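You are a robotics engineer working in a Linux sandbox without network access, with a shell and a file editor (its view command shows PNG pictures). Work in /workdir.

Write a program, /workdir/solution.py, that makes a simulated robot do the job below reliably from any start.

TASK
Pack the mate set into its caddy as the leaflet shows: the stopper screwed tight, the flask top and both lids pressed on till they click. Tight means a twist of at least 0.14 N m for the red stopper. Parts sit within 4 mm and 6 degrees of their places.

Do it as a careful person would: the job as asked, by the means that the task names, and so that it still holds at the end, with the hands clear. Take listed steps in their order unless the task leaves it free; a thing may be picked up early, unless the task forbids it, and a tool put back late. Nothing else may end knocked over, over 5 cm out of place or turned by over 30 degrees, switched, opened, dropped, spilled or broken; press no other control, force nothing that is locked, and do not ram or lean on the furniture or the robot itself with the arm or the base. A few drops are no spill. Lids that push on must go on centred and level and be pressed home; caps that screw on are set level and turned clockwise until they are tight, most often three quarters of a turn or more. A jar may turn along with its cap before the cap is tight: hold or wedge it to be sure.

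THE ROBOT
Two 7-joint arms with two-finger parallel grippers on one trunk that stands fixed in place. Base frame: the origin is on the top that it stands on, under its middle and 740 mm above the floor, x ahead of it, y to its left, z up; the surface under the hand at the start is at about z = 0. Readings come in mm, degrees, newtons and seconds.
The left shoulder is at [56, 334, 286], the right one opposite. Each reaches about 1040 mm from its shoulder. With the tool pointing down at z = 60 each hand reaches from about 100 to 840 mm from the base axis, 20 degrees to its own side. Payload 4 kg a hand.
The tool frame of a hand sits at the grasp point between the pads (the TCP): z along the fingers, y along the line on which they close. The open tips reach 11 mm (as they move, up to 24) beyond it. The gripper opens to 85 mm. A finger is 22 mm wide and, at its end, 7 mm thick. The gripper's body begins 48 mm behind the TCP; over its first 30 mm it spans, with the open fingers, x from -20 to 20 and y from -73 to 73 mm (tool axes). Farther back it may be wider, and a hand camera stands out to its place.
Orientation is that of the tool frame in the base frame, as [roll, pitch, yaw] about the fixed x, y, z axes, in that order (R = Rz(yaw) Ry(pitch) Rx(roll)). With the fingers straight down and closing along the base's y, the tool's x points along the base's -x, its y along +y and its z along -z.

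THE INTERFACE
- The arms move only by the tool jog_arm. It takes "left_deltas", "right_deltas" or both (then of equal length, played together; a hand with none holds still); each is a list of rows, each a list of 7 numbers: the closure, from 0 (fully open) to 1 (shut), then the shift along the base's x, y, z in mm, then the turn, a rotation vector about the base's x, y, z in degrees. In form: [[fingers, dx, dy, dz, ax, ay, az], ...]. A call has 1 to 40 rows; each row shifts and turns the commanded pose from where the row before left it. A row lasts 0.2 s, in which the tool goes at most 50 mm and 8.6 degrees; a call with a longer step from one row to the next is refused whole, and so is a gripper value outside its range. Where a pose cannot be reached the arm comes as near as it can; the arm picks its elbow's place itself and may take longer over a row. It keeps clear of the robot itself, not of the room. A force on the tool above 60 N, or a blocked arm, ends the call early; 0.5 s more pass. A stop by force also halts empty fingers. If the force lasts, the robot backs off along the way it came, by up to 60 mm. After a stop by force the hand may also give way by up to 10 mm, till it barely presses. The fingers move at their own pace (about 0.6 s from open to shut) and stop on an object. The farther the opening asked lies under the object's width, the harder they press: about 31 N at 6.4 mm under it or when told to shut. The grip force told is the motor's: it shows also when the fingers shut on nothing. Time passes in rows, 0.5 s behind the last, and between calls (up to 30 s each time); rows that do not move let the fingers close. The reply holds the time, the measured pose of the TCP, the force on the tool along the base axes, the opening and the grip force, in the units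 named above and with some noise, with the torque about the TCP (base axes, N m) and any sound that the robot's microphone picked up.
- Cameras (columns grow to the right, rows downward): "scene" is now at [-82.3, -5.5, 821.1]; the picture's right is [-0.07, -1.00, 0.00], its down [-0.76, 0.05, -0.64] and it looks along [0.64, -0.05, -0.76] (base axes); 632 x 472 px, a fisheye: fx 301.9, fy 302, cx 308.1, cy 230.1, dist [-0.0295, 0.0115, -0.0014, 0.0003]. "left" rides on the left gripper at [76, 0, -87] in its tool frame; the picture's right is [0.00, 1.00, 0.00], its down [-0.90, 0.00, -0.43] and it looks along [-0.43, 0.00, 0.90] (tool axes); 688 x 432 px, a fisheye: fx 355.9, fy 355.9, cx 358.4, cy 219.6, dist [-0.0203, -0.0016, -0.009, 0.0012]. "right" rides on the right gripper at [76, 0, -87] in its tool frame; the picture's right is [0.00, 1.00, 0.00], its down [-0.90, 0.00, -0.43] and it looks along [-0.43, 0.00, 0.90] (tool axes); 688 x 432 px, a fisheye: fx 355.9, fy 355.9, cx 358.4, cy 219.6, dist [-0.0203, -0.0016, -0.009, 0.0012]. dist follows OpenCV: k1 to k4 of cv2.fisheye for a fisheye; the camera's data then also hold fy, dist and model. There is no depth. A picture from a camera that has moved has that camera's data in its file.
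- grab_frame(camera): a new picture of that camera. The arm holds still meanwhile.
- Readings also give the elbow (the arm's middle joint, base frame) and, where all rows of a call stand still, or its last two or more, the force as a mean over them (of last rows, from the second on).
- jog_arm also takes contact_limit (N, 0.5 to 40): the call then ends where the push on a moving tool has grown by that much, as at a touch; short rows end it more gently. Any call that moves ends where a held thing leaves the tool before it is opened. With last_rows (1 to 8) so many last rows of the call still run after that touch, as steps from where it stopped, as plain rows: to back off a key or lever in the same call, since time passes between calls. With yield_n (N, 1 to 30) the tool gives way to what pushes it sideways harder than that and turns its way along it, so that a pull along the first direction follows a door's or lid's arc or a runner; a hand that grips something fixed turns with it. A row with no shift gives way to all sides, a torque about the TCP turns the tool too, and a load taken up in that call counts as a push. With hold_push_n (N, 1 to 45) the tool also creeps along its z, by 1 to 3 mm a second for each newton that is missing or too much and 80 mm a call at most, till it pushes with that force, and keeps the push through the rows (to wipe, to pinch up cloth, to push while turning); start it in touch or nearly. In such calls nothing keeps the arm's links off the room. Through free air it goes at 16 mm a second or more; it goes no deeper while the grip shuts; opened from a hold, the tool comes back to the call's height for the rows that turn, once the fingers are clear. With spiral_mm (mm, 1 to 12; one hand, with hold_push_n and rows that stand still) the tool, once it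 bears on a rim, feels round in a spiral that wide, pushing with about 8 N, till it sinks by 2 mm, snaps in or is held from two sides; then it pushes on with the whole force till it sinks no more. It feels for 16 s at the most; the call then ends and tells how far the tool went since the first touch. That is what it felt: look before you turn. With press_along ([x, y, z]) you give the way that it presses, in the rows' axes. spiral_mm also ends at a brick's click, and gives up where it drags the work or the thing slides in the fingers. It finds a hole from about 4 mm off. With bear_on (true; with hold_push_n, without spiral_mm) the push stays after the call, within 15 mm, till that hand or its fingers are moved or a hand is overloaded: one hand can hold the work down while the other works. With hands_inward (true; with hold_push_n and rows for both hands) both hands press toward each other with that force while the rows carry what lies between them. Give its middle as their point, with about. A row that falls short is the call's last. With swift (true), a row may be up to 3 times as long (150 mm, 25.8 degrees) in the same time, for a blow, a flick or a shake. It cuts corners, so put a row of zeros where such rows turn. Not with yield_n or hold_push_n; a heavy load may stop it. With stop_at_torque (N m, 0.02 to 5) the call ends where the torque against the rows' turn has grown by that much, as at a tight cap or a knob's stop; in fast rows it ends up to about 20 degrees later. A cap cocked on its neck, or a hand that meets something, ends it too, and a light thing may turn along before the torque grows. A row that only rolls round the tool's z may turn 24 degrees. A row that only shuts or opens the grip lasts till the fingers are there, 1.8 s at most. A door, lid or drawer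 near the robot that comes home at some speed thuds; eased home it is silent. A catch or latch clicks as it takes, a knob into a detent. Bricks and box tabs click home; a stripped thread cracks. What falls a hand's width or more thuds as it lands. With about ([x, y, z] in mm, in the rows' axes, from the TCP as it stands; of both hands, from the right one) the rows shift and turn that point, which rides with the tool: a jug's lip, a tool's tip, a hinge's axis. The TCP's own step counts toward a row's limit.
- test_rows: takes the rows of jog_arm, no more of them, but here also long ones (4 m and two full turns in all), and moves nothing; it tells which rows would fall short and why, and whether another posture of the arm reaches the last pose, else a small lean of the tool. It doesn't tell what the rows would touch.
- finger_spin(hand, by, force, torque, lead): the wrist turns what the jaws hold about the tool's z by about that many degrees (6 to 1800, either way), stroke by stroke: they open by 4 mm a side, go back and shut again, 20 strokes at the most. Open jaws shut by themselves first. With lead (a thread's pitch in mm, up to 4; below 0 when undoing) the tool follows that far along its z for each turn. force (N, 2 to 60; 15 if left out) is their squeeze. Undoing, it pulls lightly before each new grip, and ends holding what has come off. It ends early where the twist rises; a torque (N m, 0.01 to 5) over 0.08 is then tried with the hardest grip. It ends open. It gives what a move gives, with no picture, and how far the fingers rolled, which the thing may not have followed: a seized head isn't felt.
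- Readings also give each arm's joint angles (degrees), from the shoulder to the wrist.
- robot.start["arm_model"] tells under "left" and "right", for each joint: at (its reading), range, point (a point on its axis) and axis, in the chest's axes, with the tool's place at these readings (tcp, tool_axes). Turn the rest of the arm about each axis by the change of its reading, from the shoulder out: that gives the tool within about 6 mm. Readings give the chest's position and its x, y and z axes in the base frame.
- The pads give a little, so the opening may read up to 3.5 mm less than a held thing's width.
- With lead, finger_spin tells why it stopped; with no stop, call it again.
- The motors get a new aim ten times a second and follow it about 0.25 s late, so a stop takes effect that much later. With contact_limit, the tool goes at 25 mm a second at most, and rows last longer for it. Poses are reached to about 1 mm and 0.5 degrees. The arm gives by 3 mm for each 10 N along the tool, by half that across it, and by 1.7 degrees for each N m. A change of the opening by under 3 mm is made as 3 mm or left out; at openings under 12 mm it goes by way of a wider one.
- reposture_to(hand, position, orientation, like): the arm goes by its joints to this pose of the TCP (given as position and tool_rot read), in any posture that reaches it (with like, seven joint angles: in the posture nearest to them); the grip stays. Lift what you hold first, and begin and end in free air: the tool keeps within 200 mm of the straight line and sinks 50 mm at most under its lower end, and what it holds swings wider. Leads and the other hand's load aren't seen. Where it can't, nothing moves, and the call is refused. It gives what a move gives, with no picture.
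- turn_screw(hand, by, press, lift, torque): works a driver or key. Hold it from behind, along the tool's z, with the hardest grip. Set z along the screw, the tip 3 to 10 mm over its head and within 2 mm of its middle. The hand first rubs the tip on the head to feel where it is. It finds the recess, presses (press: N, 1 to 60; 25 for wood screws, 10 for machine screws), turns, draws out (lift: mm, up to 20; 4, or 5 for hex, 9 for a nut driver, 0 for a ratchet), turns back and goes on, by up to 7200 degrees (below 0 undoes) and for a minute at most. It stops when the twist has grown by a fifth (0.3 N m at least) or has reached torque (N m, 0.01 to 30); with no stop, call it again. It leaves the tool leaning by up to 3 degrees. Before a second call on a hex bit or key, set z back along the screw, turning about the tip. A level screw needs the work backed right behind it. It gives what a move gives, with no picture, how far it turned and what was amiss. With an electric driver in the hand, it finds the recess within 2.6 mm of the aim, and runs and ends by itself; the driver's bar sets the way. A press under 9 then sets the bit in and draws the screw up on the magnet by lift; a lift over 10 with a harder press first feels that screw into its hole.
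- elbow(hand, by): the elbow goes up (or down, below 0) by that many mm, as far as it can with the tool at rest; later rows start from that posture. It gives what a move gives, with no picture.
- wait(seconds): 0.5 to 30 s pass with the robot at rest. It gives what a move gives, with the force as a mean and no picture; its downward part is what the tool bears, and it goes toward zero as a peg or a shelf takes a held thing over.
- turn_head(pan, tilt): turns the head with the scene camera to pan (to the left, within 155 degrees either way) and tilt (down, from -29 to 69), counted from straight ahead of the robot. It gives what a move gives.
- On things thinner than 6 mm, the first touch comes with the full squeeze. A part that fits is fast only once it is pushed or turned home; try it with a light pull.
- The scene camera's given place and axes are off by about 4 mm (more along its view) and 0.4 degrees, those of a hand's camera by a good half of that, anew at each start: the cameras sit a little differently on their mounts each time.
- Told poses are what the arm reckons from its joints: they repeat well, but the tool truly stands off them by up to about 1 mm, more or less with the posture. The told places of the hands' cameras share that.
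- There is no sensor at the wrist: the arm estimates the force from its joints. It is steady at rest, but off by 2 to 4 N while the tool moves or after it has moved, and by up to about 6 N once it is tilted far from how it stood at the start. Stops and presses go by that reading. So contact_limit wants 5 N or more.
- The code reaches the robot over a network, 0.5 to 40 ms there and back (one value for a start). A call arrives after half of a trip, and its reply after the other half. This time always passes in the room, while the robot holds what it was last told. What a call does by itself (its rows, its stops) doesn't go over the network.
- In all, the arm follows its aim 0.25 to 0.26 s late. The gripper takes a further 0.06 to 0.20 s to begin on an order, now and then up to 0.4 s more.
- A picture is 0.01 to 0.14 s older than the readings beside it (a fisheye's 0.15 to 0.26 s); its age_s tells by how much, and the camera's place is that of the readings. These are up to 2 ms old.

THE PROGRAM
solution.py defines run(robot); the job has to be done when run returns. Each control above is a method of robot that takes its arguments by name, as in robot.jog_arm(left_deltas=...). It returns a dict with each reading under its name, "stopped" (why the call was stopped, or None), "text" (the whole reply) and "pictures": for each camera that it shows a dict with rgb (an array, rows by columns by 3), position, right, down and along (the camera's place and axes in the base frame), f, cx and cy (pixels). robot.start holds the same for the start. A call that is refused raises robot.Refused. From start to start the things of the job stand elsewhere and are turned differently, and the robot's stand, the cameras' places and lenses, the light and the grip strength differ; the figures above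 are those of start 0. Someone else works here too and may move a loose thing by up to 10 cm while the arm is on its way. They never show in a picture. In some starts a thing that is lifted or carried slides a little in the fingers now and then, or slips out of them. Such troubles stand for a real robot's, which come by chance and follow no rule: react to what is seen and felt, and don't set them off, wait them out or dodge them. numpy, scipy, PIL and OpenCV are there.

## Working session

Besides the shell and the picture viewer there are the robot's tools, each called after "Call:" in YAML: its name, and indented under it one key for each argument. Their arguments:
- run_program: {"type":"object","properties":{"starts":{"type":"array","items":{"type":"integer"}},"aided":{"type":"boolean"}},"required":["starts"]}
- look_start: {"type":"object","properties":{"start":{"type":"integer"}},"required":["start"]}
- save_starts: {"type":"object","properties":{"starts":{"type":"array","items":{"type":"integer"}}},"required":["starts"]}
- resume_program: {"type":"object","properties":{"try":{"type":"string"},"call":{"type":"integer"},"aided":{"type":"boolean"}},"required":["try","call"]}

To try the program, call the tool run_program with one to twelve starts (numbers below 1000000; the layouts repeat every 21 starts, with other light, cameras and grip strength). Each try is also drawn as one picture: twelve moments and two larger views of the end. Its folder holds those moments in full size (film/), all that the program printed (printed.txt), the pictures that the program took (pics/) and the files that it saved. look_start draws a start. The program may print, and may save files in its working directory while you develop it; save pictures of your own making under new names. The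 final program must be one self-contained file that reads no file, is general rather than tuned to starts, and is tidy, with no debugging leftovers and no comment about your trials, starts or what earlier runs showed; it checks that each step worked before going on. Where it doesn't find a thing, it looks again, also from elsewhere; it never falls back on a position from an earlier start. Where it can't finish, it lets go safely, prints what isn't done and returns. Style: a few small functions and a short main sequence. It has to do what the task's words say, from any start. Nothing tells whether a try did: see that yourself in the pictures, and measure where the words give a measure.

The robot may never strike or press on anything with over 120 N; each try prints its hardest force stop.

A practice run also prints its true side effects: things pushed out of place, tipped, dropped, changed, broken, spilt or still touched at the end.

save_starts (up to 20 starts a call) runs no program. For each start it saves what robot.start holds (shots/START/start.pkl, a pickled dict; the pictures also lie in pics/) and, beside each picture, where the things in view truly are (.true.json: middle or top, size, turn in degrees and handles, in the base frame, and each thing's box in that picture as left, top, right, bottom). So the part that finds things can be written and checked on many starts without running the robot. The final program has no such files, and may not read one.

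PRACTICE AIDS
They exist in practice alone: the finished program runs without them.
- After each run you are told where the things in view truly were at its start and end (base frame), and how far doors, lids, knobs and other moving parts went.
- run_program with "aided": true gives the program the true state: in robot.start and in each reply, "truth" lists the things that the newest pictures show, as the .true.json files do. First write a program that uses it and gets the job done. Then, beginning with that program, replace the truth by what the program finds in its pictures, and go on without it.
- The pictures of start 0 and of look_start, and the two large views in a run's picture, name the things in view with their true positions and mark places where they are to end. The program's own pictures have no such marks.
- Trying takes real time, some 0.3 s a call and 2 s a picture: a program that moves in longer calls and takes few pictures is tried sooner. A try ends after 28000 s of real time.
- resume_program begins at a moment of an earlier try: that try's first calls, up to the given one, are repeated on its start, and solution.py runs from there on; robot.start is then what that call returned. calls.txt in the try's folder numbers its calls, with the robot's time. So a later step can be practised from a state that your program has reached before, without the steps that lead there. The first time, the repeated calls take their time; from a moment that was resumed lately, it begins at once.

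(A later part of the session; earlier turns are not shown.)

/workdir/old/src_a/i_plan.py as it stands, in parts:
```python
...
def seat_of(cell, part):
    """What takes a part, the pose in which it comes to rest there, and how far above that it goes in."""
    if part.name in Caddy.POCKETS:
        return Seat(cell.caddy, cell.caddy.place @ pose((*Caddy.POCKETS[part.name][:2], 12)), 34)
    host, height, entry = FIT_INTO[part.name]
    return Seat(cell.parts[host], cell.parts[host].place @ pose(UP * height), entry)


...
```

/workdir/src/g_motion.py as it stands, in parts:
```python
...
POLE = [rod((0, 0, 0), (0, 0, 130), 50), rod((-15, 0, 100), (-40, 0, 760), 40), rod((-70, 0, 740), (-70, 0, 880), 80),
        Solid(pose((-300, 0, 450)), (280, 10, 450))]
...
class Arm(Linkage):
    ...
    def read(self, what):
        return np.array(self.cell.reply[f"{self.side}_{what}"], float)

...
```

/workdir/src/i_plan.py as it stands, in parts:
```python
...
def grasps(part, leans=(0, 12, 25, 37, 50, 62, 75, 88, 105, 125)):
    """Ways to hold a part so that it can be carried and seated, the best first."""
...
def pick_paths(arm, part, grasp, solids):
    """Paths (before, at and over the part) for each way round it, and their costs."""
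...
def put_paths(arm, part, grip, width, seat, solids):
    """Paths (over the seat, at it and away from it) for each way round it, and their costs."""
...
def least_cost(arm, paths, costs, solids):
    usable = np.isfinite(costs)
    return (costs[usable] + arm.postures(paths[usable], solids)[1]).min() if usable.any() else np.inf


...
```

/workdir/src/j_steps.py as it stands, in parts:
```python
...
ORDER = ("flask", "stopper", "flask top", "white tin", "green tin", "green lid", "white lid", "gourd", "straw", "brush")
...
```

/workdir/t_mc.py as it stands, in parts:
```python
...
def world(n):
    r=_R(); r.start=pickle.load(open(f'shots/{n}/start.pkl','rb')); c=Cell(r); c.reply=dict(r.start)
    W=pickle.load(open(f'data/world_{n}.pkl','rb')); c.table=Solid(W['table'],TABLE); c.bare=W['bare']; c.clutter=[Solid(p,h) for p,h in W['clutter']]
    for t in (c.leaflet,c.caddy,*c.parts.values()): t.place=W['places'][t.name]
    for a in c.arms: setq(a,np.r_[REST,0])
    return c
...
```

```bash
cd /workdir; cat src/j_steps.py
```

```text
# ---------------------------------------------------------------- the steps

TRIES, PRESS = 8, 49.0
ORDER = ("flask", "stopper", "flask top", "white tin", "green tin", "green lid", "white lid", "gourd", "straw", "brush")


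def pinched(part, grip, width):
    """Whether a part in this grip has a stretch between the pads that is as wide as the opening."""
    heights = np.linspace(0, part.height, 200)
    x, _, z = apply(grip, np.outer(heights, UP)).T
    between = (np.abs(x) < 11) & (np.abs(z - tip_reach(width) + 20) < 18)
    return 2 * part.radius_at(heights[between]).max(initial=0) > width - 2.5


def measure_grip(arm, view, grasped):
    """Finds the load between the fingers, as it was grasped unless it has clearly slid; gives the share met."""
    def measured(start, give):
        place, share, _ = fit(part, view.tool @ start, [view], give, arm.cell.solids(), view.tool)
        return np.linalg.inv(view.tool) @ place, share

    part = arm.load
    arm.grip, met = measured(grasped, (1.5, 0.4, 1, 0.4, 2, 0))
    best = met + 0.02
    for slid in np.arange(0, min(27, 0.6 * part.height), 5.2):
        grip, share = measured(pose(-slid * view.tool[2, :3]) @ grasped, (2, 0.5, 3, 0.5, 3, 0))
        merit = share - 0.005 * norm((grip - grasped)[:3] @ (0, 0, part.height / 2, 1))
        if merit > best and pinched(part, grip, arm.read("width")):
            arm.grip, met, best = grip, share, merit
    return met


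def reach_for(arm, part, grasp, views, keep_off=()):
    """Shuts the fingers on a part, after a last look at it."""
    cell = arm.cell
    arm.fingers(min(OPEN, grasp.width + grasp.play))
    paths, costs = pick_paths(arm, part, grasp, arm.obstacles(part) + list(keep_off))
    tool = np.linalg.inv(part.place) @ paths[arm.go(paths, costs, keep_off), 1]
    views = [*views, arm.look()]
    if part.packed:
        measure_caddy(cell, views)
    give = (1, 1, 0.7, 0.7, 0.7, 0) if part.packed else (3, 3, 3, 5, 5, 5)
    place, share, _ = fit(part, part.place, views, give, cell.solids(part))
    if share < PRESENT:
        raise Setback(f"the {part.name} isn't where it was")
    cell.settle(part, place)
    arm.slide(backed(place @ tool, 50))
    arm.slide(place @ tool, 8, contact_limit=12)
    if norm((arm.at - place @ tool)[:3, 3]) > 5:
        raise Setback(f"the hand met something on its way to the {part.name}")
    arm.fingers(0)
    if abs(arm.read("width") - grasp.width) > 4:
        raise Setback(f"the fingers didn't close on the {part.name}")


def pick(arm, part, grasp, views):
    arm.cell.tried[arm, grasp.kind] += 1
    reach_for(arm, part, grasp, views)
    grip = np.linalg.inv(arm.at) @ part.place
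    touch = np.linalg.inv(grasp.tool)[:3, 3] @ grip[:3, 2]
    squared = upright(grip[:3, 3] - touch * grip[:3, 2], grip[:3, 2] * (1, 0, 1)) @ pose(UP * touch)
    squared[1, 3] = 0
    arm.load, arm.grip, arm.gripped, part.packed = part, squared, arm.read("width"), False
    arm.cell.snapped, arm.cell.screwed = False, 0.0
    arm.slide(shifted(arm.at, UP * 50), 12)
    measure_grip(arm, arm.look(), arm.grip)


def drag(arm, part, grasp, views):
    """Nips a part that lies where no sound grip can be had, and drags it to a better place."""
    arm.cell.tried[arm, grasp.kind] += 1
    reach_for(arm, part, grasp, views)
    grip = np.linalg.inv(arm.at) @ part.place
    arm.slide(shifted(arm.at, UP * 12), 6)
    arm.slide(plan_drag(arm, part, grip), 8, contact_limit=10)
    arm.feel(-UP * (part.lowest(arm.at @ grip) - 1), 6)
    part.place = arm.at @ grip
    let_go(arm)


def over(arm, seat, gap):
    """The tool's pose, turned as little as may be, with which the load hangs so far over a seat."""
    tools = shifted(seat.place, UP * (seat.entry + gap)) @ turn(2, np.arange(0, 360, 0.5)) @ np.linalg.inv(arm.grip)
    return tools[np.argmax((tools[:, :3, :3] * arm.at[:3, :3]).sum((1, 2)))]


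def line_up(arm):
    """Brings the load just over its seat, looking at both on the way down."""
    cell, part, views, grasped = arm.cell, arm.load, [], arm.grip
    for gap in (35, 8):
        arm.slide(over(arm, seat_of(cell, part), gap), 15)
        views.append(arm.look())
        if measure_grip(arm, views[-1], grasped) < PRESENT:
            raise Setback(f"the {part.name} has shifted in the fingers")
        measure_caddy(cell, views, seat_of(cell, part).host, part.solids(views[-1].tool @ arm.grip))
    arm.slide(over(arm, seat_of(cell, part), 3), 15)


def lower(arm, seat):
    """Lets the load down into its seat, feeling round for the way in if it lands on the rim; True if it is in."""
    def short():
        return (arm.at @ arm.grip)[2, 3] - seat.place[2, 3]

    allowed = min(seat.entry - 1, 5 + 5 * (seat.host is arm.cell.caddy))
    arm.feel(-UP * (short() + 8))
    if short() > allowed:
        measure_grip(arm, arm.look(), arm.grip)
    if short() > allowed:
        arm.jog([np.zeros(6)] * 3, hold_push_n=10, spiral_mm=5, press_along=[0, 0, -1])
        arm.feel(-UP * (short() + 4))
    return short() <= allowed


def let_go(arm):
    part, arm.load = arm.load, None
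    if part:
        part.place = arm.at @ arm.grip
    arm.fingers(min(OPEN, arm.read("width") + 12))
    arm.slide(backed(arm.at, 75), 15)


def carry(arm, seat):
    arm.other.park()
    arm.go(*put_paths(arm, arm.load, arm.grip, arm.gripped, seat, arm.obstacles()))


def set_aside(arm):
    """Sets the load down in the handiest spare place on the bare table."""
    part, solids = arm.load, arm.obstacles()
    options = [(detour + least_cost(arm, *put_paths(arm, part, arm.grip, arm.gripped, seat, solids), solids), seat)
               for seats, detour in zip(spare_seats(arm.cell, part), DETOURS) for seat in seats]
    if not options:
        raise Setback(f"there is no room to set the {part.name} down")
    seat = min(options, key=lambda option: option[0])[1]
    carry(arm, seat)
    measure_grip(arm, arm.look(), arm.grip)
    arm.slide(over(arm, seat, 20), 15)
    arm.feel(-UP * 35, 6)
    let_go(arm)


def insert(arm):
    """Puts the load into its own seat, and sees that it sits there."""
    cell, part = arm.cell, arm.load
    arm.chances -= 1
    carry(arm, seat_of(cell, part))
    line_up(arm)
    if not lower(arm, seat_of(cell, part)):
        raise Setback(f"the {part.name} doesn't go in")
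    let_go(arm)
    if not (seen_at_seat(cell, part, [arm.look()]) and part.packed):
        raise Setback(f"the {part.name} doesn't seem to sit right")


def put(arm):
    """Puts the load into its seat while there is a chance of that, else aside."""
    if arm.chances:
        insert(arm)
    else:
        set_aside(arm)


def move(cell, part):
    """Takes a part a step nearer to its seat, with the arm that suits best."""
    choice, seen = plan_move(cell, part, cell.arms), {}
    arm = choice[0] if choice else min(cell.arms, key=lambda arm: norm(arm.shoulder - part.middle))
    while arm not in seen:
        cell.tried[arm, part] += 1
        seen[arm] = inspect(arm, part)
        if part.packed:
            return
        choice = plan_move(cell, part, [arm] if len(seen) > 1 else cell.arms, arm)
        if not choice:
            raise Setback(f"no grasp brings the {part.name} to its place")
        arm, grasp, seat = choice
    cell.tried["detour", part] += not (seat and seat.host)
    if seat:
        arm.chances = 3 if seat.host else 0
        pick(arm, part, grasp, seen[arm])
        put(arm)
    else:
        drag(arm, part, grasp, seen[arm])


def top_paths(arm, part, width, depth, leans, solids):
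    """Paths down on to a part's top, for finger tips that go so deep, and their costs."""
    heading, lean, roll = grid(range(0, 360, 30), leans, range(0, 360, 30))
    wanted = (lean > 0) | (heading == 0)
    top = apply(part.place, [UP * part.height])[0]
    tools = shifted(approach(heading, lean, roll, tip_reach(width) - depth)[wanted], top)
    paths = np.stack([shifted(tools, UP * 60), tools], 1)
    return paths, room_cost(arm.hand_room(paths, hand_balls(width), solids).min(1)) + lean[wanted] / 10


def press(cell, part):
    """Presses a cap home with the shut fingers, till it clicks."""
    def paths_for(arm):
        return top_paths(arm, part, 0, 0, (0, 10, 20), cell.solids(part, seat_of(cell, part).host) + POLE)

    def effort(arm):
        return least_cost(arm, *paths_for(arm), cell.solids() + POLE) - 2 * (arm is cell.last)

    arm = min(cell.arms, key=effort)
    arm.other.park()
    arm.fingers(0)
    paths, costs = paths_for(arm)
    arm.slide(shifted(paths[arm.go(paths, costs), 1], UP * 8))
    free, push = arm.read("wrist_force")[2], 0.0
    arm.feel(-UP * 16)
    for _ in range(14):
        missing = (PRESS / 2 if cell.snapped else PRESS) - push
        if missing < 0:
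            break
        arm.jog([(0, 0, -min(4, (missing + 5) * 0.4), 0, 0, 0)] + [np.zeros(6)] * 3)
        push = arm.read("wrist_force")[2] - free
    arm.slide(shifted(arm.at, UP * 75))
    cell.tried["press", part] += push > PRESS
    if not cell.snapped and cell.tried["press", part] < 3:
        part.packed = False
        raise Setback(f"the {part.name} didn't click")


def plan_screwing(cell):
    """Which arm turns the stopper, the room that it takes, and the grasp by which the other holds the flask."""
    flask, stopper = cell.parts["flask"], cell.parts["stopper"]
    best, least = None, np.inf
    for turner, holder in (cell.arms, cell.arms[::-1]):
        solids = cell.solids(flask, stopper) + POLE
        paths, costs = top_paths(turner, stopper, 44, 13, (0,), solids)
        joints, effort = turner.postures(paths, solids)
        way = np.argmin(costs + effort + np.abs(joints[:, 1, 6]) / 200)
        if not np.isfinite(effort[way]):
            continue
        busy = turner.solids(joints[way, 1]) + [rod(*apply(paths[way, 1], [(0, 0, -45), (0, 0, -180)]), 100)]
        for grasp in grasps(flask, (55, 65, 75, 88)):
            holding = pick_paths(holder, flask, grasp, solids + busy)
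            cost = effort[way] + least_cost(holder, *holding, solids + busy) + cell.tried[holder, grasp.kind]
            best, least = ((turner, busy, grasp), cost) if cost < least else (best, least)
    return best


def tighten(arm):
    """Turns the stopper till it is tight; backs it out again if it jams too soon."""
    cell = arm.cell
    arm.fingers(0)
    for _ in range(4):
        reply = arm.do("finger_spin", hand=arm.side, by=1300, force=25, torque=0.3, lead=4)
        cell.screwed += abs(reply["fingers rolled"])
        if "torque asked" in str(reply["stopped"]):
            if cell.screwed > 500:
                return True
            arm.do("finger_spin", hand=arm.side, by=-cell.screwed - 30, force=40, lead=-4)
            cell.screwed = 0.0
            break
    return False


def screw(cell):
    """Holds the flask with one hand and screws the stopper tight with the other."""
    flask, stopper = cell.parts["flask"], cell.parts["stopper"]
    choice = plan_screwing(cell)
    if not choice:
        raise Setback("the flask can't be held while the stopper is turned")
    turner, busy, grasp = choice
    cell.tried[turner.other, grasp.kind] += 1
    turner.park()
    reach_for(turner.other, flask, grasp, [], busy)
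    turner.fingers(60)
    paths, costs = top_paths(turner, stopper, 35, 13, (0,), turner.obstacles(stopper))
    tool, before = paths[turner.go(paths, costs), 1], stopper.middle
    stopper.place, share, _ = fit(stopper, stopper.place, [turner.look()], (3, 3, 0.7, 1, 1, 0), cell.solids(stopper))
    if share < PRESENT:
        stopper.packed = False
        raise Setback("the stopper isn't on the flask")
    turner.slide(shifted(tool, stopper.middle - before), 10, contact_limit=12)
    stopper.packed = tighten(turner)
    let_go(turner)
    turner.park()
    let_go(turner.other)
    if not stopper.packed:
        raise Setback("the stopper didn't get tight")
    stopper.place = flask.place @ pose(UP * 152)


def recover(cell):
    """Draws the hands back after a setback, and looks for what is lost."""
    for arm in cell.arms:
        if arm.load:
            arm.slide(shifted(arm.at, UP * min(50, shortfall(arm.load.lowest(arm.at @ arm.grip), 230))), 12)
        elif arm.room(arm.joints) < TRAVEL_MARGIN:
            let_go(arm)
    for thing in (cell.caddy, *cell.parts.values()):
        if thing.lost:
            find_again(cell, thing)


def pack(cell, part):
    """Brings a part to its seat and makes it fast there."""
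    for arm in cell.arms:
        if arm.load:
            put(arm)
    for _ in range(4):
        if not part.packed:
            move(cell, part)
    if not part.packed:
        raise Setback(f"the {part.name} gets no nearer to its place")
    if part.name == "stopper":
        screw(cell)
    elif part.name in FIT_INTO:
        press(cell, part)


def persist(cell, step, *arguments):
    """Does a step, afresh after each setback; False if it never works."""
    for _ in range(TRIES):
        try:
            step(*arguments)
            return True
        except (Setback, cell.robot.Refused) as setback:
            print("Setback:", setback)
            with suppress(Setback, cell.robot.Refused):
                recover(cell)
    return False


def retire(arm):
    """Lets go of any load where it can't fall, and takes the hand out of the way."""
    if arm.load and not persist(arm.cell, set_aside, arm) and arm.load:
        arm.feel(-UP * 150)
        arm.feel(-UP * 150)
        let_go(arm)
    arm.park()


def run(robot):
    cell, order = Cell(robot), list(ORDER)
    ready = persist(cell, survey, cell) and all(persist(cell, calibrate, arm) for arm in cell.arms)
    while ready and order and persist(cell, pack, cell, cell.parts[order[0]]):
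        order.pop(0)
    for arm in cell.arms:
        with suppress(Setback, robot.Refused):
            retire(arm)
    print("Not done: " + ", ".join(order) if order else "The mate set is packed.")
```

```bash
cd /workdir; cat src/h_cell.py; cat t_mc.py
```

```text
# ---------------------------------------------------------------- knowing where things are

PRESENT, LIKELY, FOUND, CONVINCING = 0.45, 0.33, 0.45, 0.22
LOOK_ALIKES = (("leaflet",), ("caddy",), ("stopper",), ("green lid",), ("flask",), ("green tin",), ("gourd",),
               ("white lid", "white tin", "flask top"), ("brush",), ("straw",))
Seat = namedtuple("Seat", "host place entry")
Sighting = namedtuple("Sighting", "score place middle")
Measure = namedtuple("Measure", "merit place correction")
FIT_INTO = {"stopper": ("flask", 161, 4), "flask top": ("flask", 141, 42),
            "green lid": ("green tin", 91, 9), "white lid": ("white tin", 76, 9)}


class Missing(Setback):
    """A thing isn't where it was thought to be, and has to be looked for."""

    def __init__(self, thing):
        super().__init__(f"the {thing.name} isn't where it was")
        thing.lost, thing.missed = True, (*thing.missed, thing.middle)


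class Cell:
    """The robot, and all that it knows about its table."""

    def __init__(self, robot):
        self.robot, self.reply, self.last = robot, robot.start, None
        self.arms = [Arm(self, "left"), Arm(self, "right")]
        self.caddy, self.leaflet, self.cloth = Caddy(), Leaflet(), Cloth()
        self.parts = {part.name: part for part in make_parts()}
        self.clutter, self.table, self.bare = [Solid(pose(), (2000, 2000, 270))], None, None
        self.tried, self.snapped, self.screwed = Counter(), False, 0.0

    def things(self, *without):
        without += tuple(arm.load for arm in self.arms)
        return [thing for thing in (self.cloth, self.leaflet, self.caddy, *self.parts.values())
                if thing.place is not None and not thing.lost and thing not in without]

    def solids(self, *without):
        return self.clutter + [solid for thing in self.things(*without) for solid in thing.solids()]

    def robot_balls(self):
        return np.vstack([np.linspace((0, 0, 40, 52), (-35, 0, 640, 40), 14)] + [arm.balls() for arm in self.arms])

    def region(self, around=UP, reach=np.inf):
        """The cells of the floor plan that lie on the table, within the arms' reach and so near to a point."""
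        reached = np.min([norm(FLOOR_PLAN - arm.shoulder) for arm in self.arms], 0) < 1100
        return (self.table.distance(FLOOR_PLAN) < 0) & reached & (norm((FLOOR_PLAN - around)[..., :2]) < reach)

    def settle(self, thing, place):
        """Takes a new place for a thing; what is packed goes along with the caddy."""
        for part in self.parts.values():
            if thing is self.caddy and part.packed:
                part.place = place @ np.linalg.inv(thing.place) @ part.place
        thing.place, thing.lost = place, False


def seat_of(cell, part):
    """What takes a part, the pose in which it comes to rest there, and how far above that it goes in."""
    if part.name in Caddy.POCKETS:
        return Seat(cell.caddy, cell.caddy.place @ pose((*Caddy.POCKETS[part.name][:2], 12)), 34)
    host, height, entry = FIT_INTO[part.name]
    return Seat(cell.parts[host], cell.parts[host].place @ pose(UP * height), entry)


def measure_caddy(cell, views, host=None, hiding=()):
    """Measures the caddy, which is about where it was, and a part in it, as far as they show."""
    caddy, solids = cell.caddy, cell.solids(cell.caddy) + list(hiding)
    showing = [view for view in views if view.sees(apply(caddy.place, caddy.outline(None)[0]), solids).mean() > 0.12]
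    if showing:
        place, share, _ = fit(caddy, caddy.place, showing, (3, 3, 1.5, 0.1, 0.1, 1.5), solids)
        if share < PRESENT:
            raise Missing(caddy)
        cell.settle(caddy, place)
    if isinstance(host, Part):
        give = (1, 1, 0.7, 0.7, 0.7, 0) if showing else (2.5, 2.5, 1, 0.5, 0.5, 0)
        place, share, _ = fit(host, host.place, views, give, cell.solids(host) + list(hiding))
        host.place = place if share > PRESENT else host.place


def in_seat(cell, part):
    offset = np.linalg.inv(seat_of(cell, part).place) @ part.place
    x, y, z = apply(offset, [UP * part.height / 2])[0] - UP * part.height / 2
    return angle(offset[:3, 2], UP) < (2.8 if part.thin else 5.5) and np.hypot(x, y) < 3.3 and z < 4


def seen_at_seat(cell, part, views):
    """Whether the views show a part at its seat, if only askew; where it sits well, it counts as packed."""
    part.packed = False
    if norm((part.place - seat_of(cell, part).place)[:2, 3]) > 25:
        return False
    measure_caddy(cell, views)
    seat, solids = seat_of(cell, part).place, cell.solids(part)
    leans = [np.eye(4), *turn(2, np.arange(0, 360 * part.thin, 45)) @ turn(1, 3)]
    fits = [fit(part, seat @ lean, views, (1.5, 1.5, 2, 3, 3, 0), solids) for lean in leans]
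    place, share, _ = max(fits, key=lambda found: found[1])
    for view in views:
        view.mask([])
    if share < PRESENT or evidence(part, place[None], views)[0] < LIKELY:
        return False
    part.place = place
    part.packed = in_seat(cell, part)
    return True


def spots_over(region):
    return FLOOR_PLAN[::6, ::6][region[::6, ::6]] + UP * 30


def sweep(cell, spots, depth, views):
    """Adds views from above till each of the spots has been in sight about so many times."""
    kernel = np.exp(-(norm(spots[:, None] - spots) / 220) ** 2)
    kernel /= kernel.sum(1).max(initial=1)
    hope = np.ones(len(spots))

    def need():
        sights = np.zeros(len(spots))
        for view in views:
            view.mask([thing for thing in [cell.leaflet] if thing.place is not None])
            sights += view.look_up(0, view.project(spots))[1] * np.minimum(1, 500 / norm(view.local(spots))) ** 2
        return np.minimum(shortfall(sights, depth), 1) * hope

    def cost(cameras):
        x, y, z = np.moveaxis(apply(np.linalg.inv(cameras), spots), -1, 0)
        covered = ((np.abs(x) < 1.1 * z) & (np.abs(y + 0.22 * z) < 0.38 * z) & (z < 600)) @ wanted
        repeats = sum(shortfall(norm((cameras - view.place)[:, :3, 3]), 150) for view in views)
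        return repeats / 75 - 3 * covered / (covered.max() + 1e-6)

    for arm in sorted((arm for arm in cell.arms if not arm.load), key=lambda arm: arm is not cell.last):
        own = norm(spots - arm.shoulder) < (np.inf if arm.other.load else norm(spots - arm.other.shoulder) + 60)
        for _ in range(8):
            wanted = need()
            worth = own * (kernel @ wanted)
            if not (worth > 0.22).any():
                break
            best = np.argmax(np.where(worth > 0.22, worth - norm(spots - arm.at[:3, 3]) / 1200, -9))
            hope *= 1 - 0.5 * kernel[best] / kernel[best].max()
            arm.other.park()
            with suppress(Setback):
                views.append(arm.look_at(spots[best], 310, cost))


def sightings(thing, views, region, known):
    """Where a thing may be, with doubts about places in which it was missed."""
    places, scores = search(thing, views, region, known)
    middles = apply(places, [UP * thing.height / 2])
    scores *= 0.75 ** (norm(middles - np.reshape(thing.missed, (-1, 3))) < 35).sum(1)
    return [Sighting(*sighting) for sighting in zip(scores, places, middles[:, 0])]


def locate(cell, things, region, views):
    """Places things so that look-alikes score best together; gives the least score, and all likely spots."""
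    def merit(choice):
        clashes = sum(norm(a.middle - b.middle) < 45 for a, b in combinations(choice, 2))
        return sum(sighting.score for sighting in choice) - clashes

    least, spots = 1.0, []
    for names in LOOK_ALIKES:
        group = [thing for thing in things if thing.name in names]
        known = [thing for thing in cell.things(*things) if not (thing.packed and cell.caddy in things)]
        found = [sightings(thing, views, region, known) for thing in group]
        for thing, best, rivals in zip(group, max(product(*found), key=merit), found):
            cell.settle(thing, best.place)
            spots += [rival.middle for rival in rivals if rival.score > best.score - 0.12 and isinstance(thing, Part)]
            least, things = min(least, best.score), [other for other in things if other is not thing]
    return least, spots


def find(cell, things, region, views):
    """Locates things, and once more after further looks at where they may be; gives the least score."""
    least, spots = locate(cell, things, region, views)
    count = len(views)
    for spot in sorted(spots, key=lambda spot: spot[1] * np.sign(cell.last.shoulder[1]), reverse=True):
        sweep(cell, spot[None], 2.6, views)
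    return locate(cell, things, region, views)[0] if len(views) > count else least


def find_anywhere(cell, things, views):
    """Looks all over the table, and finds on it the cloth and these things."""
    sweep(cell, spots_over(cell.region() & (cell.leaflet.solids()[1].distance(FLOOR_PLAN) > 0)), 2.0, views)
    cell.cloth = find_cloth(cell.table.distance(FLOOR_PLAN) < 0, views)
    find(cell, things, cell.region(), views)


def find_stand(cell):
    """A box round the block in which the straw and the brush stand."""
    straw, brush = (cell.parts[name].place[:3, 3] * (1, 1, 0) for name in ("straw", "brush"))
    heading = np.degrees(np.arctan2(*(straw - brush)[1::-1]))
    return [Solid(pose((straw + brush) / 2) @ turn(2, heading), (52, 14, 38))] if norm(straw - brush) < 80 else []


def look_from_head(cell):
    cell.robot.turn_head(pan=0, tilt=58)
    cell.robot.wait(seconds=0.5)
    picture = cell.robot.grab_frame(camera="scene")["pictures"]["scene"]
    axes = np.c_[picture["right"], picture["down"], picture["along"]]
    view = View(picture, pose(picture["position"], axes), cell.robot_balls())
    view.gains = Balance().gains(view, FLOOR_PLAN[norm(FLOOR_PLAN - (330, 0, 0)) < 330][::9])
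    return view


def survey(cell):
    """Finds the table, and on it the cloth, the leaflet, the caddy and every part."""
    for arm in cell.arms:
        arm.slide(shifted(arm.at, UP * shortfall(arm.at[2, 3], 325)), 30)
    for arm in cell.arms:
        arm.park()
    views = [look_from_head(cell)]
    cell.table = find_table(views[0])
    region = cell.region()
    sweep(cell, spots_over(region), 1.3, views)
    locate(cell, [cell.leaflet], region, views)
    find_anywhere(cell, [cell.leaflet, cell.caddy, *cell.parts.values()], views)
    for view in views:
        view.mask(cell.things())
    cell.clutter, cell.bare = find_stand(cell), inset(paint_plan("table", region, 0, views) > 0.4)


def identify(cell, thing, views, mount_give=0.0):
    """Measures a thing in close views, at its last place or near it; gives the camera's correction."""
    def measured(guess):
        place, share, correction = fit(thing, guess, views, give, cell.solids(thing), mount_give=mount_give)
        return Measure(share * score(thing, place[None], views, tops)[0], place, correction)

    others, give = cell.things(thing), np.array([5, 5, 0.7, 0.1, 0.1, 3])
    tops, guesses = relief(others), [*search(thing, views, cell.region(thing.middle, 140), others)[0][:3], thing.place]
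    if isinstance(thing, Part):
        flip, give = pose(UP * thing.height) @ turn(1, 180), np.array([5, 5, 5, 10, 10, 10])
        guesses += [guess @ flip for guess in (guesses[0], thing.place) if 60 < angle(guess[:3, 2], UP) < 120]
    best = max(map(measured, guesses), key=lambda measure: measure.merit)
    for stir in np.random.default_rng(0).normal(0, 2.5, (6, 6)) * (give > 2):
        other = measured(about(apply(best.place, [UP * thing.height / 2])[0], nudge(stir)) @ best.place)
        best = other if other.merit > 1.04 * best.merit else best
    if best.merit < CONVINCING:
        raise Missing(thing)
    cell.settle(thing, best.place)
    return best.correction


def find_again(cell, thing):
    """Looks for a lost thing near its last place; if it isn't there, for all loose things all over the table."""
    views, near = [], cell.region(thing.middle, 260)
    for arm in cell.arms:
        if not arm.load:
            arm.fingers(OPEN)
    sweep(cell, spots_over(near), 2.0, views)
    if find(cell, [thing], near, views) < FOUND:
        thing.lost = True
        loose = [other for other in cell.things() if isinstance(other, Part) and not other.packed]
        find_anywhere(cell, [thing, *loose], views)
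    cell.clutter = cell.clutter or find_stand(cell)


def look_round(arm, thing, count):
    """Close views of a thing, from different sides and with the hand turned different ways."""
    distance, views = 150 if thing is arm.cell.caddy else 70 + thing.height / 2, []

    def from_elsewhere(cameras):
        apart = [angle(cameras[:, :3, 3] - thing.middle, view.place[:3, 3] - thing.middle) for view in views]
        turned = [angle(cameras[:, :3, 0], view.place[:3, 0]) for view in views]
        return shortfall(np.min(apart, 0), 40) / 6 + (count > 2) * shortfall(np.min(turned, 0), 80) / 20 if views else 0

    arm.other.park()
    arm.fingers(OPEN)
    for _ in range(count):
        views.append(arm.look_at(thing.middle, distance, from_elsewhere, thing))
    return views


def inspect(arm, part):
    """Measures a part from two sides, and gives the views."""
    for _ in range(2):
        target, views = part.middle, look_round(arm, part, 2)
        if seen_at_seat(arm.cell, part, views) and (part.packed or part.thin):
            break
        identify(arm.cell, part, views)
        part.packed = in_seat(arm.cell, part)
        if norm(part.middle - target) < 45:
            break
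    return views


def calibrate(arm):
    """Learns how the hand's camera truly sits, from views of the caddy."""
    views = look_round(arm, arm.cell.caddy, 3)
    arm.mount = arm.mount @ identify(arm.cell, arm.cell.caddy, views, mount_give=(2, 2, 2, 0.3, 0.3, 0.3))
# Monte Carlo: can a part in a random resting pose be brought to its seat (planning only)?
exec(open('bench.py').read())
def world(n):
    r=_R(); r.start=pickle.load(open(f'shots/{n}/start.pkl','rb')); c=Cell(r); c.reply=dict(r.start)
    W=pickle.load(open(f'data/world_{n}.pkl','rb')); c.table=Solid(W['table'],TABLE); c.bare=W['bare']; c.clutter=[Solid(p,h) for p,h in W['clutter']]
    for t in (c.leaflet,c.caddy,*c.parts.values()): t.place=W['places'][t.name]
    for a in c.arms: setq(a,np.r_[REST,0])
    return c
def setq(a,q,t=None):
    t=a.frames(q)[2] if t is None else t
    a.cell.reply.update({a.side+'_joint angles':q,a.side+'_position':t[:3,3],a.side+'_tool_rot':Rotation.from_matrix(t[:3,:3]).as_euler('xyz',degrees=True)})
def sample(seed):
    d=np.random.default_rng(seed); c=world(int(d.integers(20))); k=int(d.integers(10)); p=c.parts[ORDER[k]]; home=p.middle
    for name in ORDER[:k]: q=c.parts[name]; q.place=seat_of(c,q).place; q.packed=True
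    for _ in range(200):
        ways=p.stances(); w=int(d.choice([0,1,1,1,len(ways)-1])) or int(p.thin); way=ways[w][0]
        spot=(home+(c.caddy.middle-home)*d.random())*(1,1,0)+np.r_[d.normal(0,80,2),0]
        pl=pose(spot)@turn(2,d.uniform(0,360))@shifted(way,-UP*BOARD/2); b=p.balls(pl)
        room=clearance(b[None,:,:3],b[:,3],c.solids(p)+POLE+[a.solids()[0] for a in c.arms],-100)[0]
        if room>0 and c.table.distance(spot)<0: p.place=pl; return c,p,room
def chain(c,p,n=5):
    o=[]
    for _ in range(n):
        m=plan_move(c,p,c.arms)
        if not m: return False,o
        arm,g,seat=m; o.append(f"{arm.side[0]}{int(g.kind[1])}"+('D' if seat is None else '' if seat.host else 'S' if seat.place[2,2]>.5 else 'L'))
        c.tried[arm,g.kind]+=1; c.tried[arm,p]+=1
        if seat and seat.host: return True,o
        c.tried['detour',p]+=1
        if seat: p.place=seat.place; continue
        paths,costs=pick_paths(arm,p,g,arm.obstacles(p)); J,e=arm.postures(paths,arm.obstacles(p)); b=np.argmin(costs+e)
        if not np.isfinite((costs+e)[b]): return False,o
        grip=np.linalg.inv(paths[b,1])@p.place; setq(arm,J[b,1],shifted(paths[b,1],UP*12)); c.reply[arm.side+'_width']=g.width
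        new=shifted(plan_drag(arm,p,grip)@grip,-UP*12); o[-1]+=f"{norm((new-p.place)[:3,3]):.0f}"; p.place=new; setq(arm,np.r_[REST,0])
    return False,o
if __name__=='__main__':
    good=n=0
    for seed in (range(*map(int,sys.argv[1:4])) if sys.argv[1]!='only' else map(int,sys.argv[2:])):
        c,p,room=sample(seed); t0=time.process_time(); s=f"{seed} {p.name} T{angle(p.place[:3,2],UP):.0f} at {p.middle[:2].round()} room {min(room,99):.0f} dcad {c.caddy.solids()[0].distance(p.middle):.0f} dcol {min(norm((p.middle-a.shoulder)[:2]) for a in c.arms):.0f}"
        ok,o=chain(c,p); good+=ok; n+=1
        if not ok or len(o)>2: print('ok  ' if ok else 'FAIL',s,*o,f'{time.process_time()-t0:.0f}s',flush=True)
    print(good,'of',n)
```

```bash
cd /workdir; cat src/a_geom.py src/b_arm.py
```

```text
from collections import Counter, namedtuple
from contextlib import suppress
from functools import cached_property
from itertools import combinations, islice, product

import cv2
import numpy as np
from scipy.sparse.csgraph import dijkstra
from scipy.spatial import cKDTree
from scipy.spatial.transform import Rotation

UP = np.array([0.0, 0.0, 1.0])


# ---------------------------------------------------------------- geometry (mm, degrees, 4 x 4 poses)

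def norm(v):
    return np.linalg.norm(v, axis=-1)


def unit(v):
    return v / np.maximum(norm(v), 1e-9)[..., None]


def angle(a, b):
    return np.degrees(np.arccos(np.clip((unit(a) * unit(b)).sum(-1), -1, 1)))


def pose(position=(0, 0, 0), axes=np.eye(3)):
    position = np.asarray(position, float)
    out = np.zeros(np.broadcast_shapes(position.shape[:-1], axes.shape[:-2]) + (4, 4))
    out[..., :3, :3], out[..., :3, 3], out[..., 3, 3] = axes, position, 1
    return out


def turn(axis, degrees):
    """Poses that turn about the x, y or z axis (0, 1, 2)."""
    a, i, j = np.radians(degrees), (axis + 1) % 3, (axis + 2) % 3
    out = np.zeros(np.shape(a) + (4, 4)) + np.eye(4)
    out[..., i, i] = out[..., j, j] = np.cos(a)
    out[..., j, i], out[..., i, j] = np.sin(a), -np.sin(a)
    return out


def upright(position, axis=UP):
    """The pose at a position whose z lies along an axis, by the shortest turn."""
    axis = unit(np.asarray(axis, float))
    heading = np.degrees(np.arctan2(axis[..., 1], axis[..., 0]))
    return pose(position) @ turn(2, heading) @ turn(1, angle(axis, UP)) @ turn(2, -heading)


def apply(poses, points):
    return np.asarray(points, float) @ np.swapaxes(poses[..., :3, :3], -1, -2) + poses[..., None, :3, 3]


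def shifted(poses, by):
    return pose(by) @ poses


def about(pivot, motion):
    """The same motion, with its turn made about a point."""
    return pose(pivot) @ motion @ pose(-pivot)


def step_between(a, b):
    """The shift and the rotation vector that lead from one pose to another."""
    return np.r_[b[:3, 3] - a[:3, 3], Rotation.from_matrix(b[:3, :3] @ a[:3, :3].T).as_rotvec(degrees=True)]


def grid(*ranges):
    return [a.ravel() for a in np.meshgrid(*ranges, indexing="ij")]


class Solid:
    """A box (three half sizes) or a cylinder (radius, half height) around a pose."""

    def __init__(self, place, half, margin=0.0):
        self.place, self.half, self.margin = place, np.array(half, float), margin

    def distance(self, points):
        local = np.abs((points - self.place[:3, 3]) @ self.place[:3, :3])
        sides = [local[..., 0], local[..., 1]] if len(self.half) == 3 else [np.hypot(local[..., 0], local[..., 1])]
        gaps = [side - half for side, half in zip(sides + [local[..., 2]], self.half)]
        outside = np.sqrt(sum(np.maximum(gap, 0) ** 2 for gap in gaps))
        return outside + np.minimum(np.maximum.reduce(gaps), 0) - self.margin


def rod(a, b, radius, margin=0.0):
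    a, b = np.asarray(a, float), np.asarray(b, float)
    return Solid(upright((a + b) / 2, b - a), (radius, norm(b - a) / 2), margin)


def clearance(centres, radii, solids, table=0.0):
    """The least gap between each set of balls and the solids or the table; exact up to 60 mm."""
    flat = centres.reshape(-1, 3)
    gaps, squares, widest = flat[:, 2] - table, (flat * flat).sum(1), np.max(radii)
    for solid in solids:
        middle = solid.place[:3, 3]
        near = squares - flat @ (2 * middle) < (norm(solid.half) + solid.margin + widest + 60) ** 2 - middle @ middle
        gaps[near] = np.minimum(gaps[near], solid.distance(flat[near]))
    return (gaps.reshape(centres.shape[:-1]) - radii).min(-1)


def shortfall(have, want):
    return np.maximum(0, want - have)


# ---------------------------------------------------------------- the arm's shape and reach

OPEN = 85.0
CAMERA = pose((76, 0, -87), np.array([[0, 1, 0], [-0.9026, 0, -0.4305], [-0.4305, 0, 0.9026]]).T)
TWISTS = np.array([0.0, -25, 25, -50, 50, -80, 80])


def tip_reach(width):
    """How far the finger tips stand beyond the TCP at an opening."""
    return np.sqrt(57.15 ** 2 - (width / 2 - 5) ** 2) - 32.1


def hand_balls(width):
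    """Balls (x, y, z, radius in the tool frame) that fill the gripper and its camera."""
    y, z = width / 2, tip_reach(width)
    knuckle = np.array([55 + 8 * min(1, width / 40), -63 - width * 0.28])
    half = [(x, y + 3.5, z - back, 3.5) for x in (-8, 0, 8) for back in (3, 10, 18, 26, 34)]
    half += [(x, y + 8, z - back, 5) for x in (-3, 3) for back in (11, 20, 30)]
    half += [(x, y + out, z - back, 8) for x in (-7, 7) for out, back in ((8, 44), (23, 50))]
    half += [(x, *(knuckle * t + (1 - t) * np.array([y + 24, z - 50])), 9) for x in (-6, 6) for t in (0.35, 0.7, 1)]
    half += [(x, 8 + y / 2, -60, 11) for x in (-9, 9)] + [(0, 24, -82, 21), (0, 45, -82, 14)]
    half += [(-44, 9, -94, 15), (-44, 9, -112, 15), (80, 8, -100, 19), (62, 30, -152, 20)]
    middle = [(-8, 0, -60, 12), (8, 0, -60, 12), (0, 0, -118, 38), (0, 0, -145, 42)]
    middle += [(50, 0, -113, 12), (62, 0, -152, 20)]
    return np.array(half + [(x, -y, z, r) for x, y, z, r in half] + middle)


def wrap(degrees):
    return (degrees + 180) % 360 - 180


class Linkage:
    """An arm whose joints, when all read zero, turn about z, y, z, y, z, y and z."""

    def __init__(self, start, side):
        model, chest = start["arm_model"][side], pose(start["chest position"], np.array(start["chest axes"]).T)
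        self.low, self.high = np.array(model["range"]).T
        points, axes, back = [], [], chest
        for point, axis, reading in zip(model["point"], unit(np.array(model["axis"])), model["at"]):
            points.append(apply(back, [point])[0])
            axes.append(back[:3, :3] @ axis)
            undo = Rotation.from_rotvec(-reading * axis, degrees=True).as_matrix()
            back = back @ pose(point, undo) @ pose(-np.array(point))
        tool = back @ pose(model["tcp"], np.array(model["tool_axes"]).T)
        self.signs = np.sign(np.sum(axes, 1))
        self.shoulder = np.r_[points[0][:2], points[1][2]]
        self.links = np.diff([self.shoulder, points[2], points[3], points[5]], axis=0)
        self.tool = pose(tool[:3, 3] - points[5], np.round(tool[:3, :3]))

    def frames(self, joints):
        """The elbow's and the wrist's place and the tool's pose."""
        a = np.moveaxis(joints * self.signs, -1, 0)
        upper = pose(self.shoulder) @ turn(2, a[0]) @ turn(1, a[1]) @ pose(self.links[0]) @ turn(2, a[2])
        elbow = upper @ pose(self.links[1])
        wrist = elbow @ turn(1, a[3]) @ pose(self.links[2])
        return elbow[..., :3, 3], wrist[..., :3, 3], wrist @ turn(2, a[4]) @ turn(1, a[5]) @ turn(2, a[6]) @ self.tool

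    def solve(self, tools, twist):
        """Joint angles for tool poses, given joint 3 and with joint 6 above zero; NaN where there are none."""
        hand = tools @ np.linalg.inv(self.tool)
        goal, (first, second, third) = hand[..., :3, 3] - self.shoulder, self.links
        roll = turn(2, twist * self.signs[2])
        upper = first @ roll[..., :3, :3] + second
        with np.errstate(invalid="ignore"):
            span = (norm(goal) ** 2 - norm(upper) ** 2 - third @ third) / 2 - upper[..., 1] * third[1]
            a4 = np.degrees(np.arctan2(upper[..., 0], upper[..., 2])
                            + np.arccos(span / third[2] / norm(upper[..., ::2])))
            arm = pose(first) @ roll @ pose(second) @ turn(1, a4) @ pose(third)
            tip = arm[..., :3, 3]
            a2 = np.degrees(np.arctan2(-tip[..., 0], tip[..., 2]) + np.arccos(goal[..., 2] / norm(tip[..., ::2])))
        arm = turn(1, a2) @ arm
        a1 = np.degrees(np.arctan2(goal[..., 1], goal[..., 0]) - np.arctan2(arm[..., 1, 3], arm[..., 0, 3]))
        rest = np.swapaxes((turn(2, a1) @ arm)[..., :3, :3], -1, -2) @ hand[..., :3, :3]
        a5 = np.degrees(np.arctan2(rest[..., 1, 2], rest[..., 0, 2]))
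        a6 = np.degrees(np.arccos(np.clip(rest[..., 2, 2], -1, 1)))
        a7 = np.degrees(np.arctan2(rest[..., 2, 1], -rest[..., 2, 0]))
        return wrap(np.stack(np.broadcast_arrays(a1, a2, twist * self.signs[2], a4, a5, a6, a7), -1) * self.signs)

    def slack(self, joints):
        """Degrees left to the nearest joint limit; below zero where a posture can't be had."""
        return np.nan_to_num(np.minimum(joints - self.low, self.high - joints).min(-1), nan=-1.0)

    def limb_balls(self, joints):
        elbow, wrist, tool = self.frames(joints)
        flange = tool[..., :3, 3] - 185 * tool[..., :3, 2]
        spans = [(self.shoulder, elbow, 8), (elbow, wrist, 7), (wrist, flange, 4)]
        centres = [a + (b - a) * step / n for a, b, n in spans for step in range(1, n + 1)]
        radii = np.array([54] * 6 + [62, 68, 58] + [48] * 4 + [50, 56, 52, 46, 44, 44], float)
        return np.stack(centres, -2), radii, tool
```

```bash
cd /workdir; export OMP_NUM_THREADS=1 OPENBLAS_NUM_THREADS=1; cat > t_prof2.py <<'E'
exec(open('t_mc.py').read().split("if __name__")[0])
c=world(0)
for name in ORDER:
    p=c.parts[name]
    t=time.process_time(); G=grasps(p); t1=time.process_time()-t
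    solids=c.solids(p)+POLE; arm=c.arms[0]; seat=seat_of(c,p)
    t=time.process_time(); n=0
    for g in G[:40]: a=pick_paths(arm,p,g,solids)
    t2=(time.process_time()-t)/40
    t=time.process_time()
    for g in G[:40]: b=put_paths(arm,p,np.linalg.inv(g.tool),g.width,seat,solids)
    t3=(time.process_time()-t)/40
    t=time.process_time()
    for g in G[:10]: least_cost(arm,*b,solids)
    t4=(time.process_time()-t)/10
    print(name,len(G),f'grasps {t1:.2f}s pick {t2*1e3:.1f}ms put {t3*1e3:.1f}ms least {t4*1e3:.1f}ms', np.round([g.cost for g in G[::max(1,len(G)//10)]],1))
    p.place=seat.place; p.packed=True
E
python t_prof2.py; diff old/src_029/i_plan.py src/i_plan.py
```

```text
flask 284 grasps 0.08s pick 4.6ms put 7.2ms least 3.4ms [1.9 2.8 3.2 3.5 3.7 4.1 4.4 4.6 4.9 5.4 6.4]
stopper 163 grasps 0.04s pick 3.0ms put 6.6ms least 0.0ms [1.7 2.3 2.7 3.  3.3 3.8 4.1 4.4 4.7 5.1 5.9]
flask top 242 grasps 0.06s pick 4.3ms put 7.9ms least 3.4ms [0.4 0.9 1.4 2.  2.4 2.8 3.  3.3 3.7 4.3 5.9]
white tin 262 grasps 0.06s pick 3.3ms put 7.5ms least 2.8ms [0.6 1.8 2.4 2.9 3.3 3.6 4.  4.4 4.8 5.5 7. ]
green tin 269 grasps 0.06s pick 5.2ms put 8.9ms least 0.0ms [0.4 1.3 2.  2.4 2.9 3.2 3.5 3.8 4.2 4.7 5.5]
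green lid 149 grasps 0.04s pick 3.5ms put 9.3ms least 1.9ms [1.  1.4 1.8 2.2 2.8 3.  3.2 3.5 3.9 4.  4.6]
white lid 160 grasps 0.04s pick 5.8ms put 8.9ms least 0.0ms [1.  1.4 1.9 2.4 2.8 3.1 3.3 3.6 4.  4.6]
gourd 170 grasps 0.04s pick 4.3ms put 7.9ms least 0.0ms [2.3 2.9 3.2 3.5 3.7 4.  4.3 4.5 4.7 5.1]
straw 297 grasps 0.06s pick 4.7ms put 9.8ms least 2.7ms [0.8 1.4 1.8 2.3 3.  3.6 4.2 5.  5.4 6.1 7.6]
brush 310 grasps 0.07s pick 3.5ms put 8.3ms least 2.7ms [0.5 1.  1.5 2.1 2.9 3.4 4.3 4.9 5.4 6.2]
9,25d8
< def spare_seats(cell, part):
<     """Places on the bare table, near the caddy, in which a part may be set down: standing, or else lying."""
<     spots, solids = FLOOR_PLAN[cell.bare > 25 + part.height / 3], cell.solids(part) + POLE
<     spots = spots[clearance(spots[:, None] + UP * 30, part.height / 4, solids, -100) > 50]
<     ease = np.minimum(*(np.abs(norm(spots - arm.shoulder) - 580) for arm in cell.arms)) + norm(spots - cell.caddy.middle) / 2
<     standing, lying = [], []
<     while len(standing) < 6 and np.isfinite(ease).any():
<         spot = spots[ease.argmin()]
<         ease[norm(spots - spot) < 130] = np.inf
<         standing.append(pose(spot))
<         for arm in cell.arms:
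<             place = upright(spot + UP * part.radius, (arm.shoulder - spot) * (1, 1, 0))
<             if clearance(apply(place, [UP * 120]) + UP * 40, 0, solids, -100) > 50:
<                 lying.append(place @ pose(-UP * part.height / 2))
<     return [Seat(None, place, 0) for place in standing[:4 * (not part.thin)]], [Seat(None, place, 0) for place in lying[:8]]
< 
< 
64c47,48
<     stretches = [(a[1], b[1]) for a, b in zip(part.profile, part.profile[1:]) if abs(b[0] - a[0]) < 1 and b[1] - a[1] > 9]
---
>     sides = zip(part.profile, part.profile[1:])
>     stretches = [(low, high) for (r0, low), (r1, high) in sides if abs(r1 - r0) < 1 and high - low > 9]
127a112,138
> 
> 
> def leads_on(cell, part, seat):
>     """Whether a part can be taken straight to its own seat from a spare one."""
>     place, part.place = part.place, seat.place
>     move, _ = best_move(cell, part, [seat_of(cell, part)], cell.arms, None, 9 + cell.tried["detour", part] * 2)
>     part.place = place
>     return move is not None
> 
> 
> def spare_seats(cell, part):
>     """Places on the bare table, near the caddy, in which a part may be set down: standing, or else lying."""
>     spots, solids = FLOOR_PLAN[cell.bare > 25 + part.height / 3], cell.solids(part) + POLE
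>     spots = spots[clearance(spots[:, None] + UP * 30, part.height / 4, solids, -100) > 50]
>     reaches = np.array([norm(spots - arm.shoulder) for arm in cell.arms])
>     ease = np.abs(reaches - 580).min(0) + norm(spots - cell.caddy.middle) / 2
>     standing, lying = [], []
>     while len(lying) < 12 and np.isfinite(ease).any():
>         spot = spots[ease.argmin()]
>         ease[norm(spots - spot) < 130] = np.inf
>         standing += [] if part.thin else [Seat(None, pose(spot), 0)]
>         for arm in cell.arms:
>             place = upright(spot + UP * part.radius, (arm.shoulder - spot) * (1, 1, 0))
>             if clearance(apply(place, [UP * 120]) + UP * 40, 0, solids, -100) > 50:
>                 lying.append(Seat(None, place @ pose(-UP * part.height / 2), 0))
>     return [list(islice((seat for seat in seats if leads_on(cell, part, seat)), 5)) or seats[:5]
>             for seats in (standing, lying)]
```

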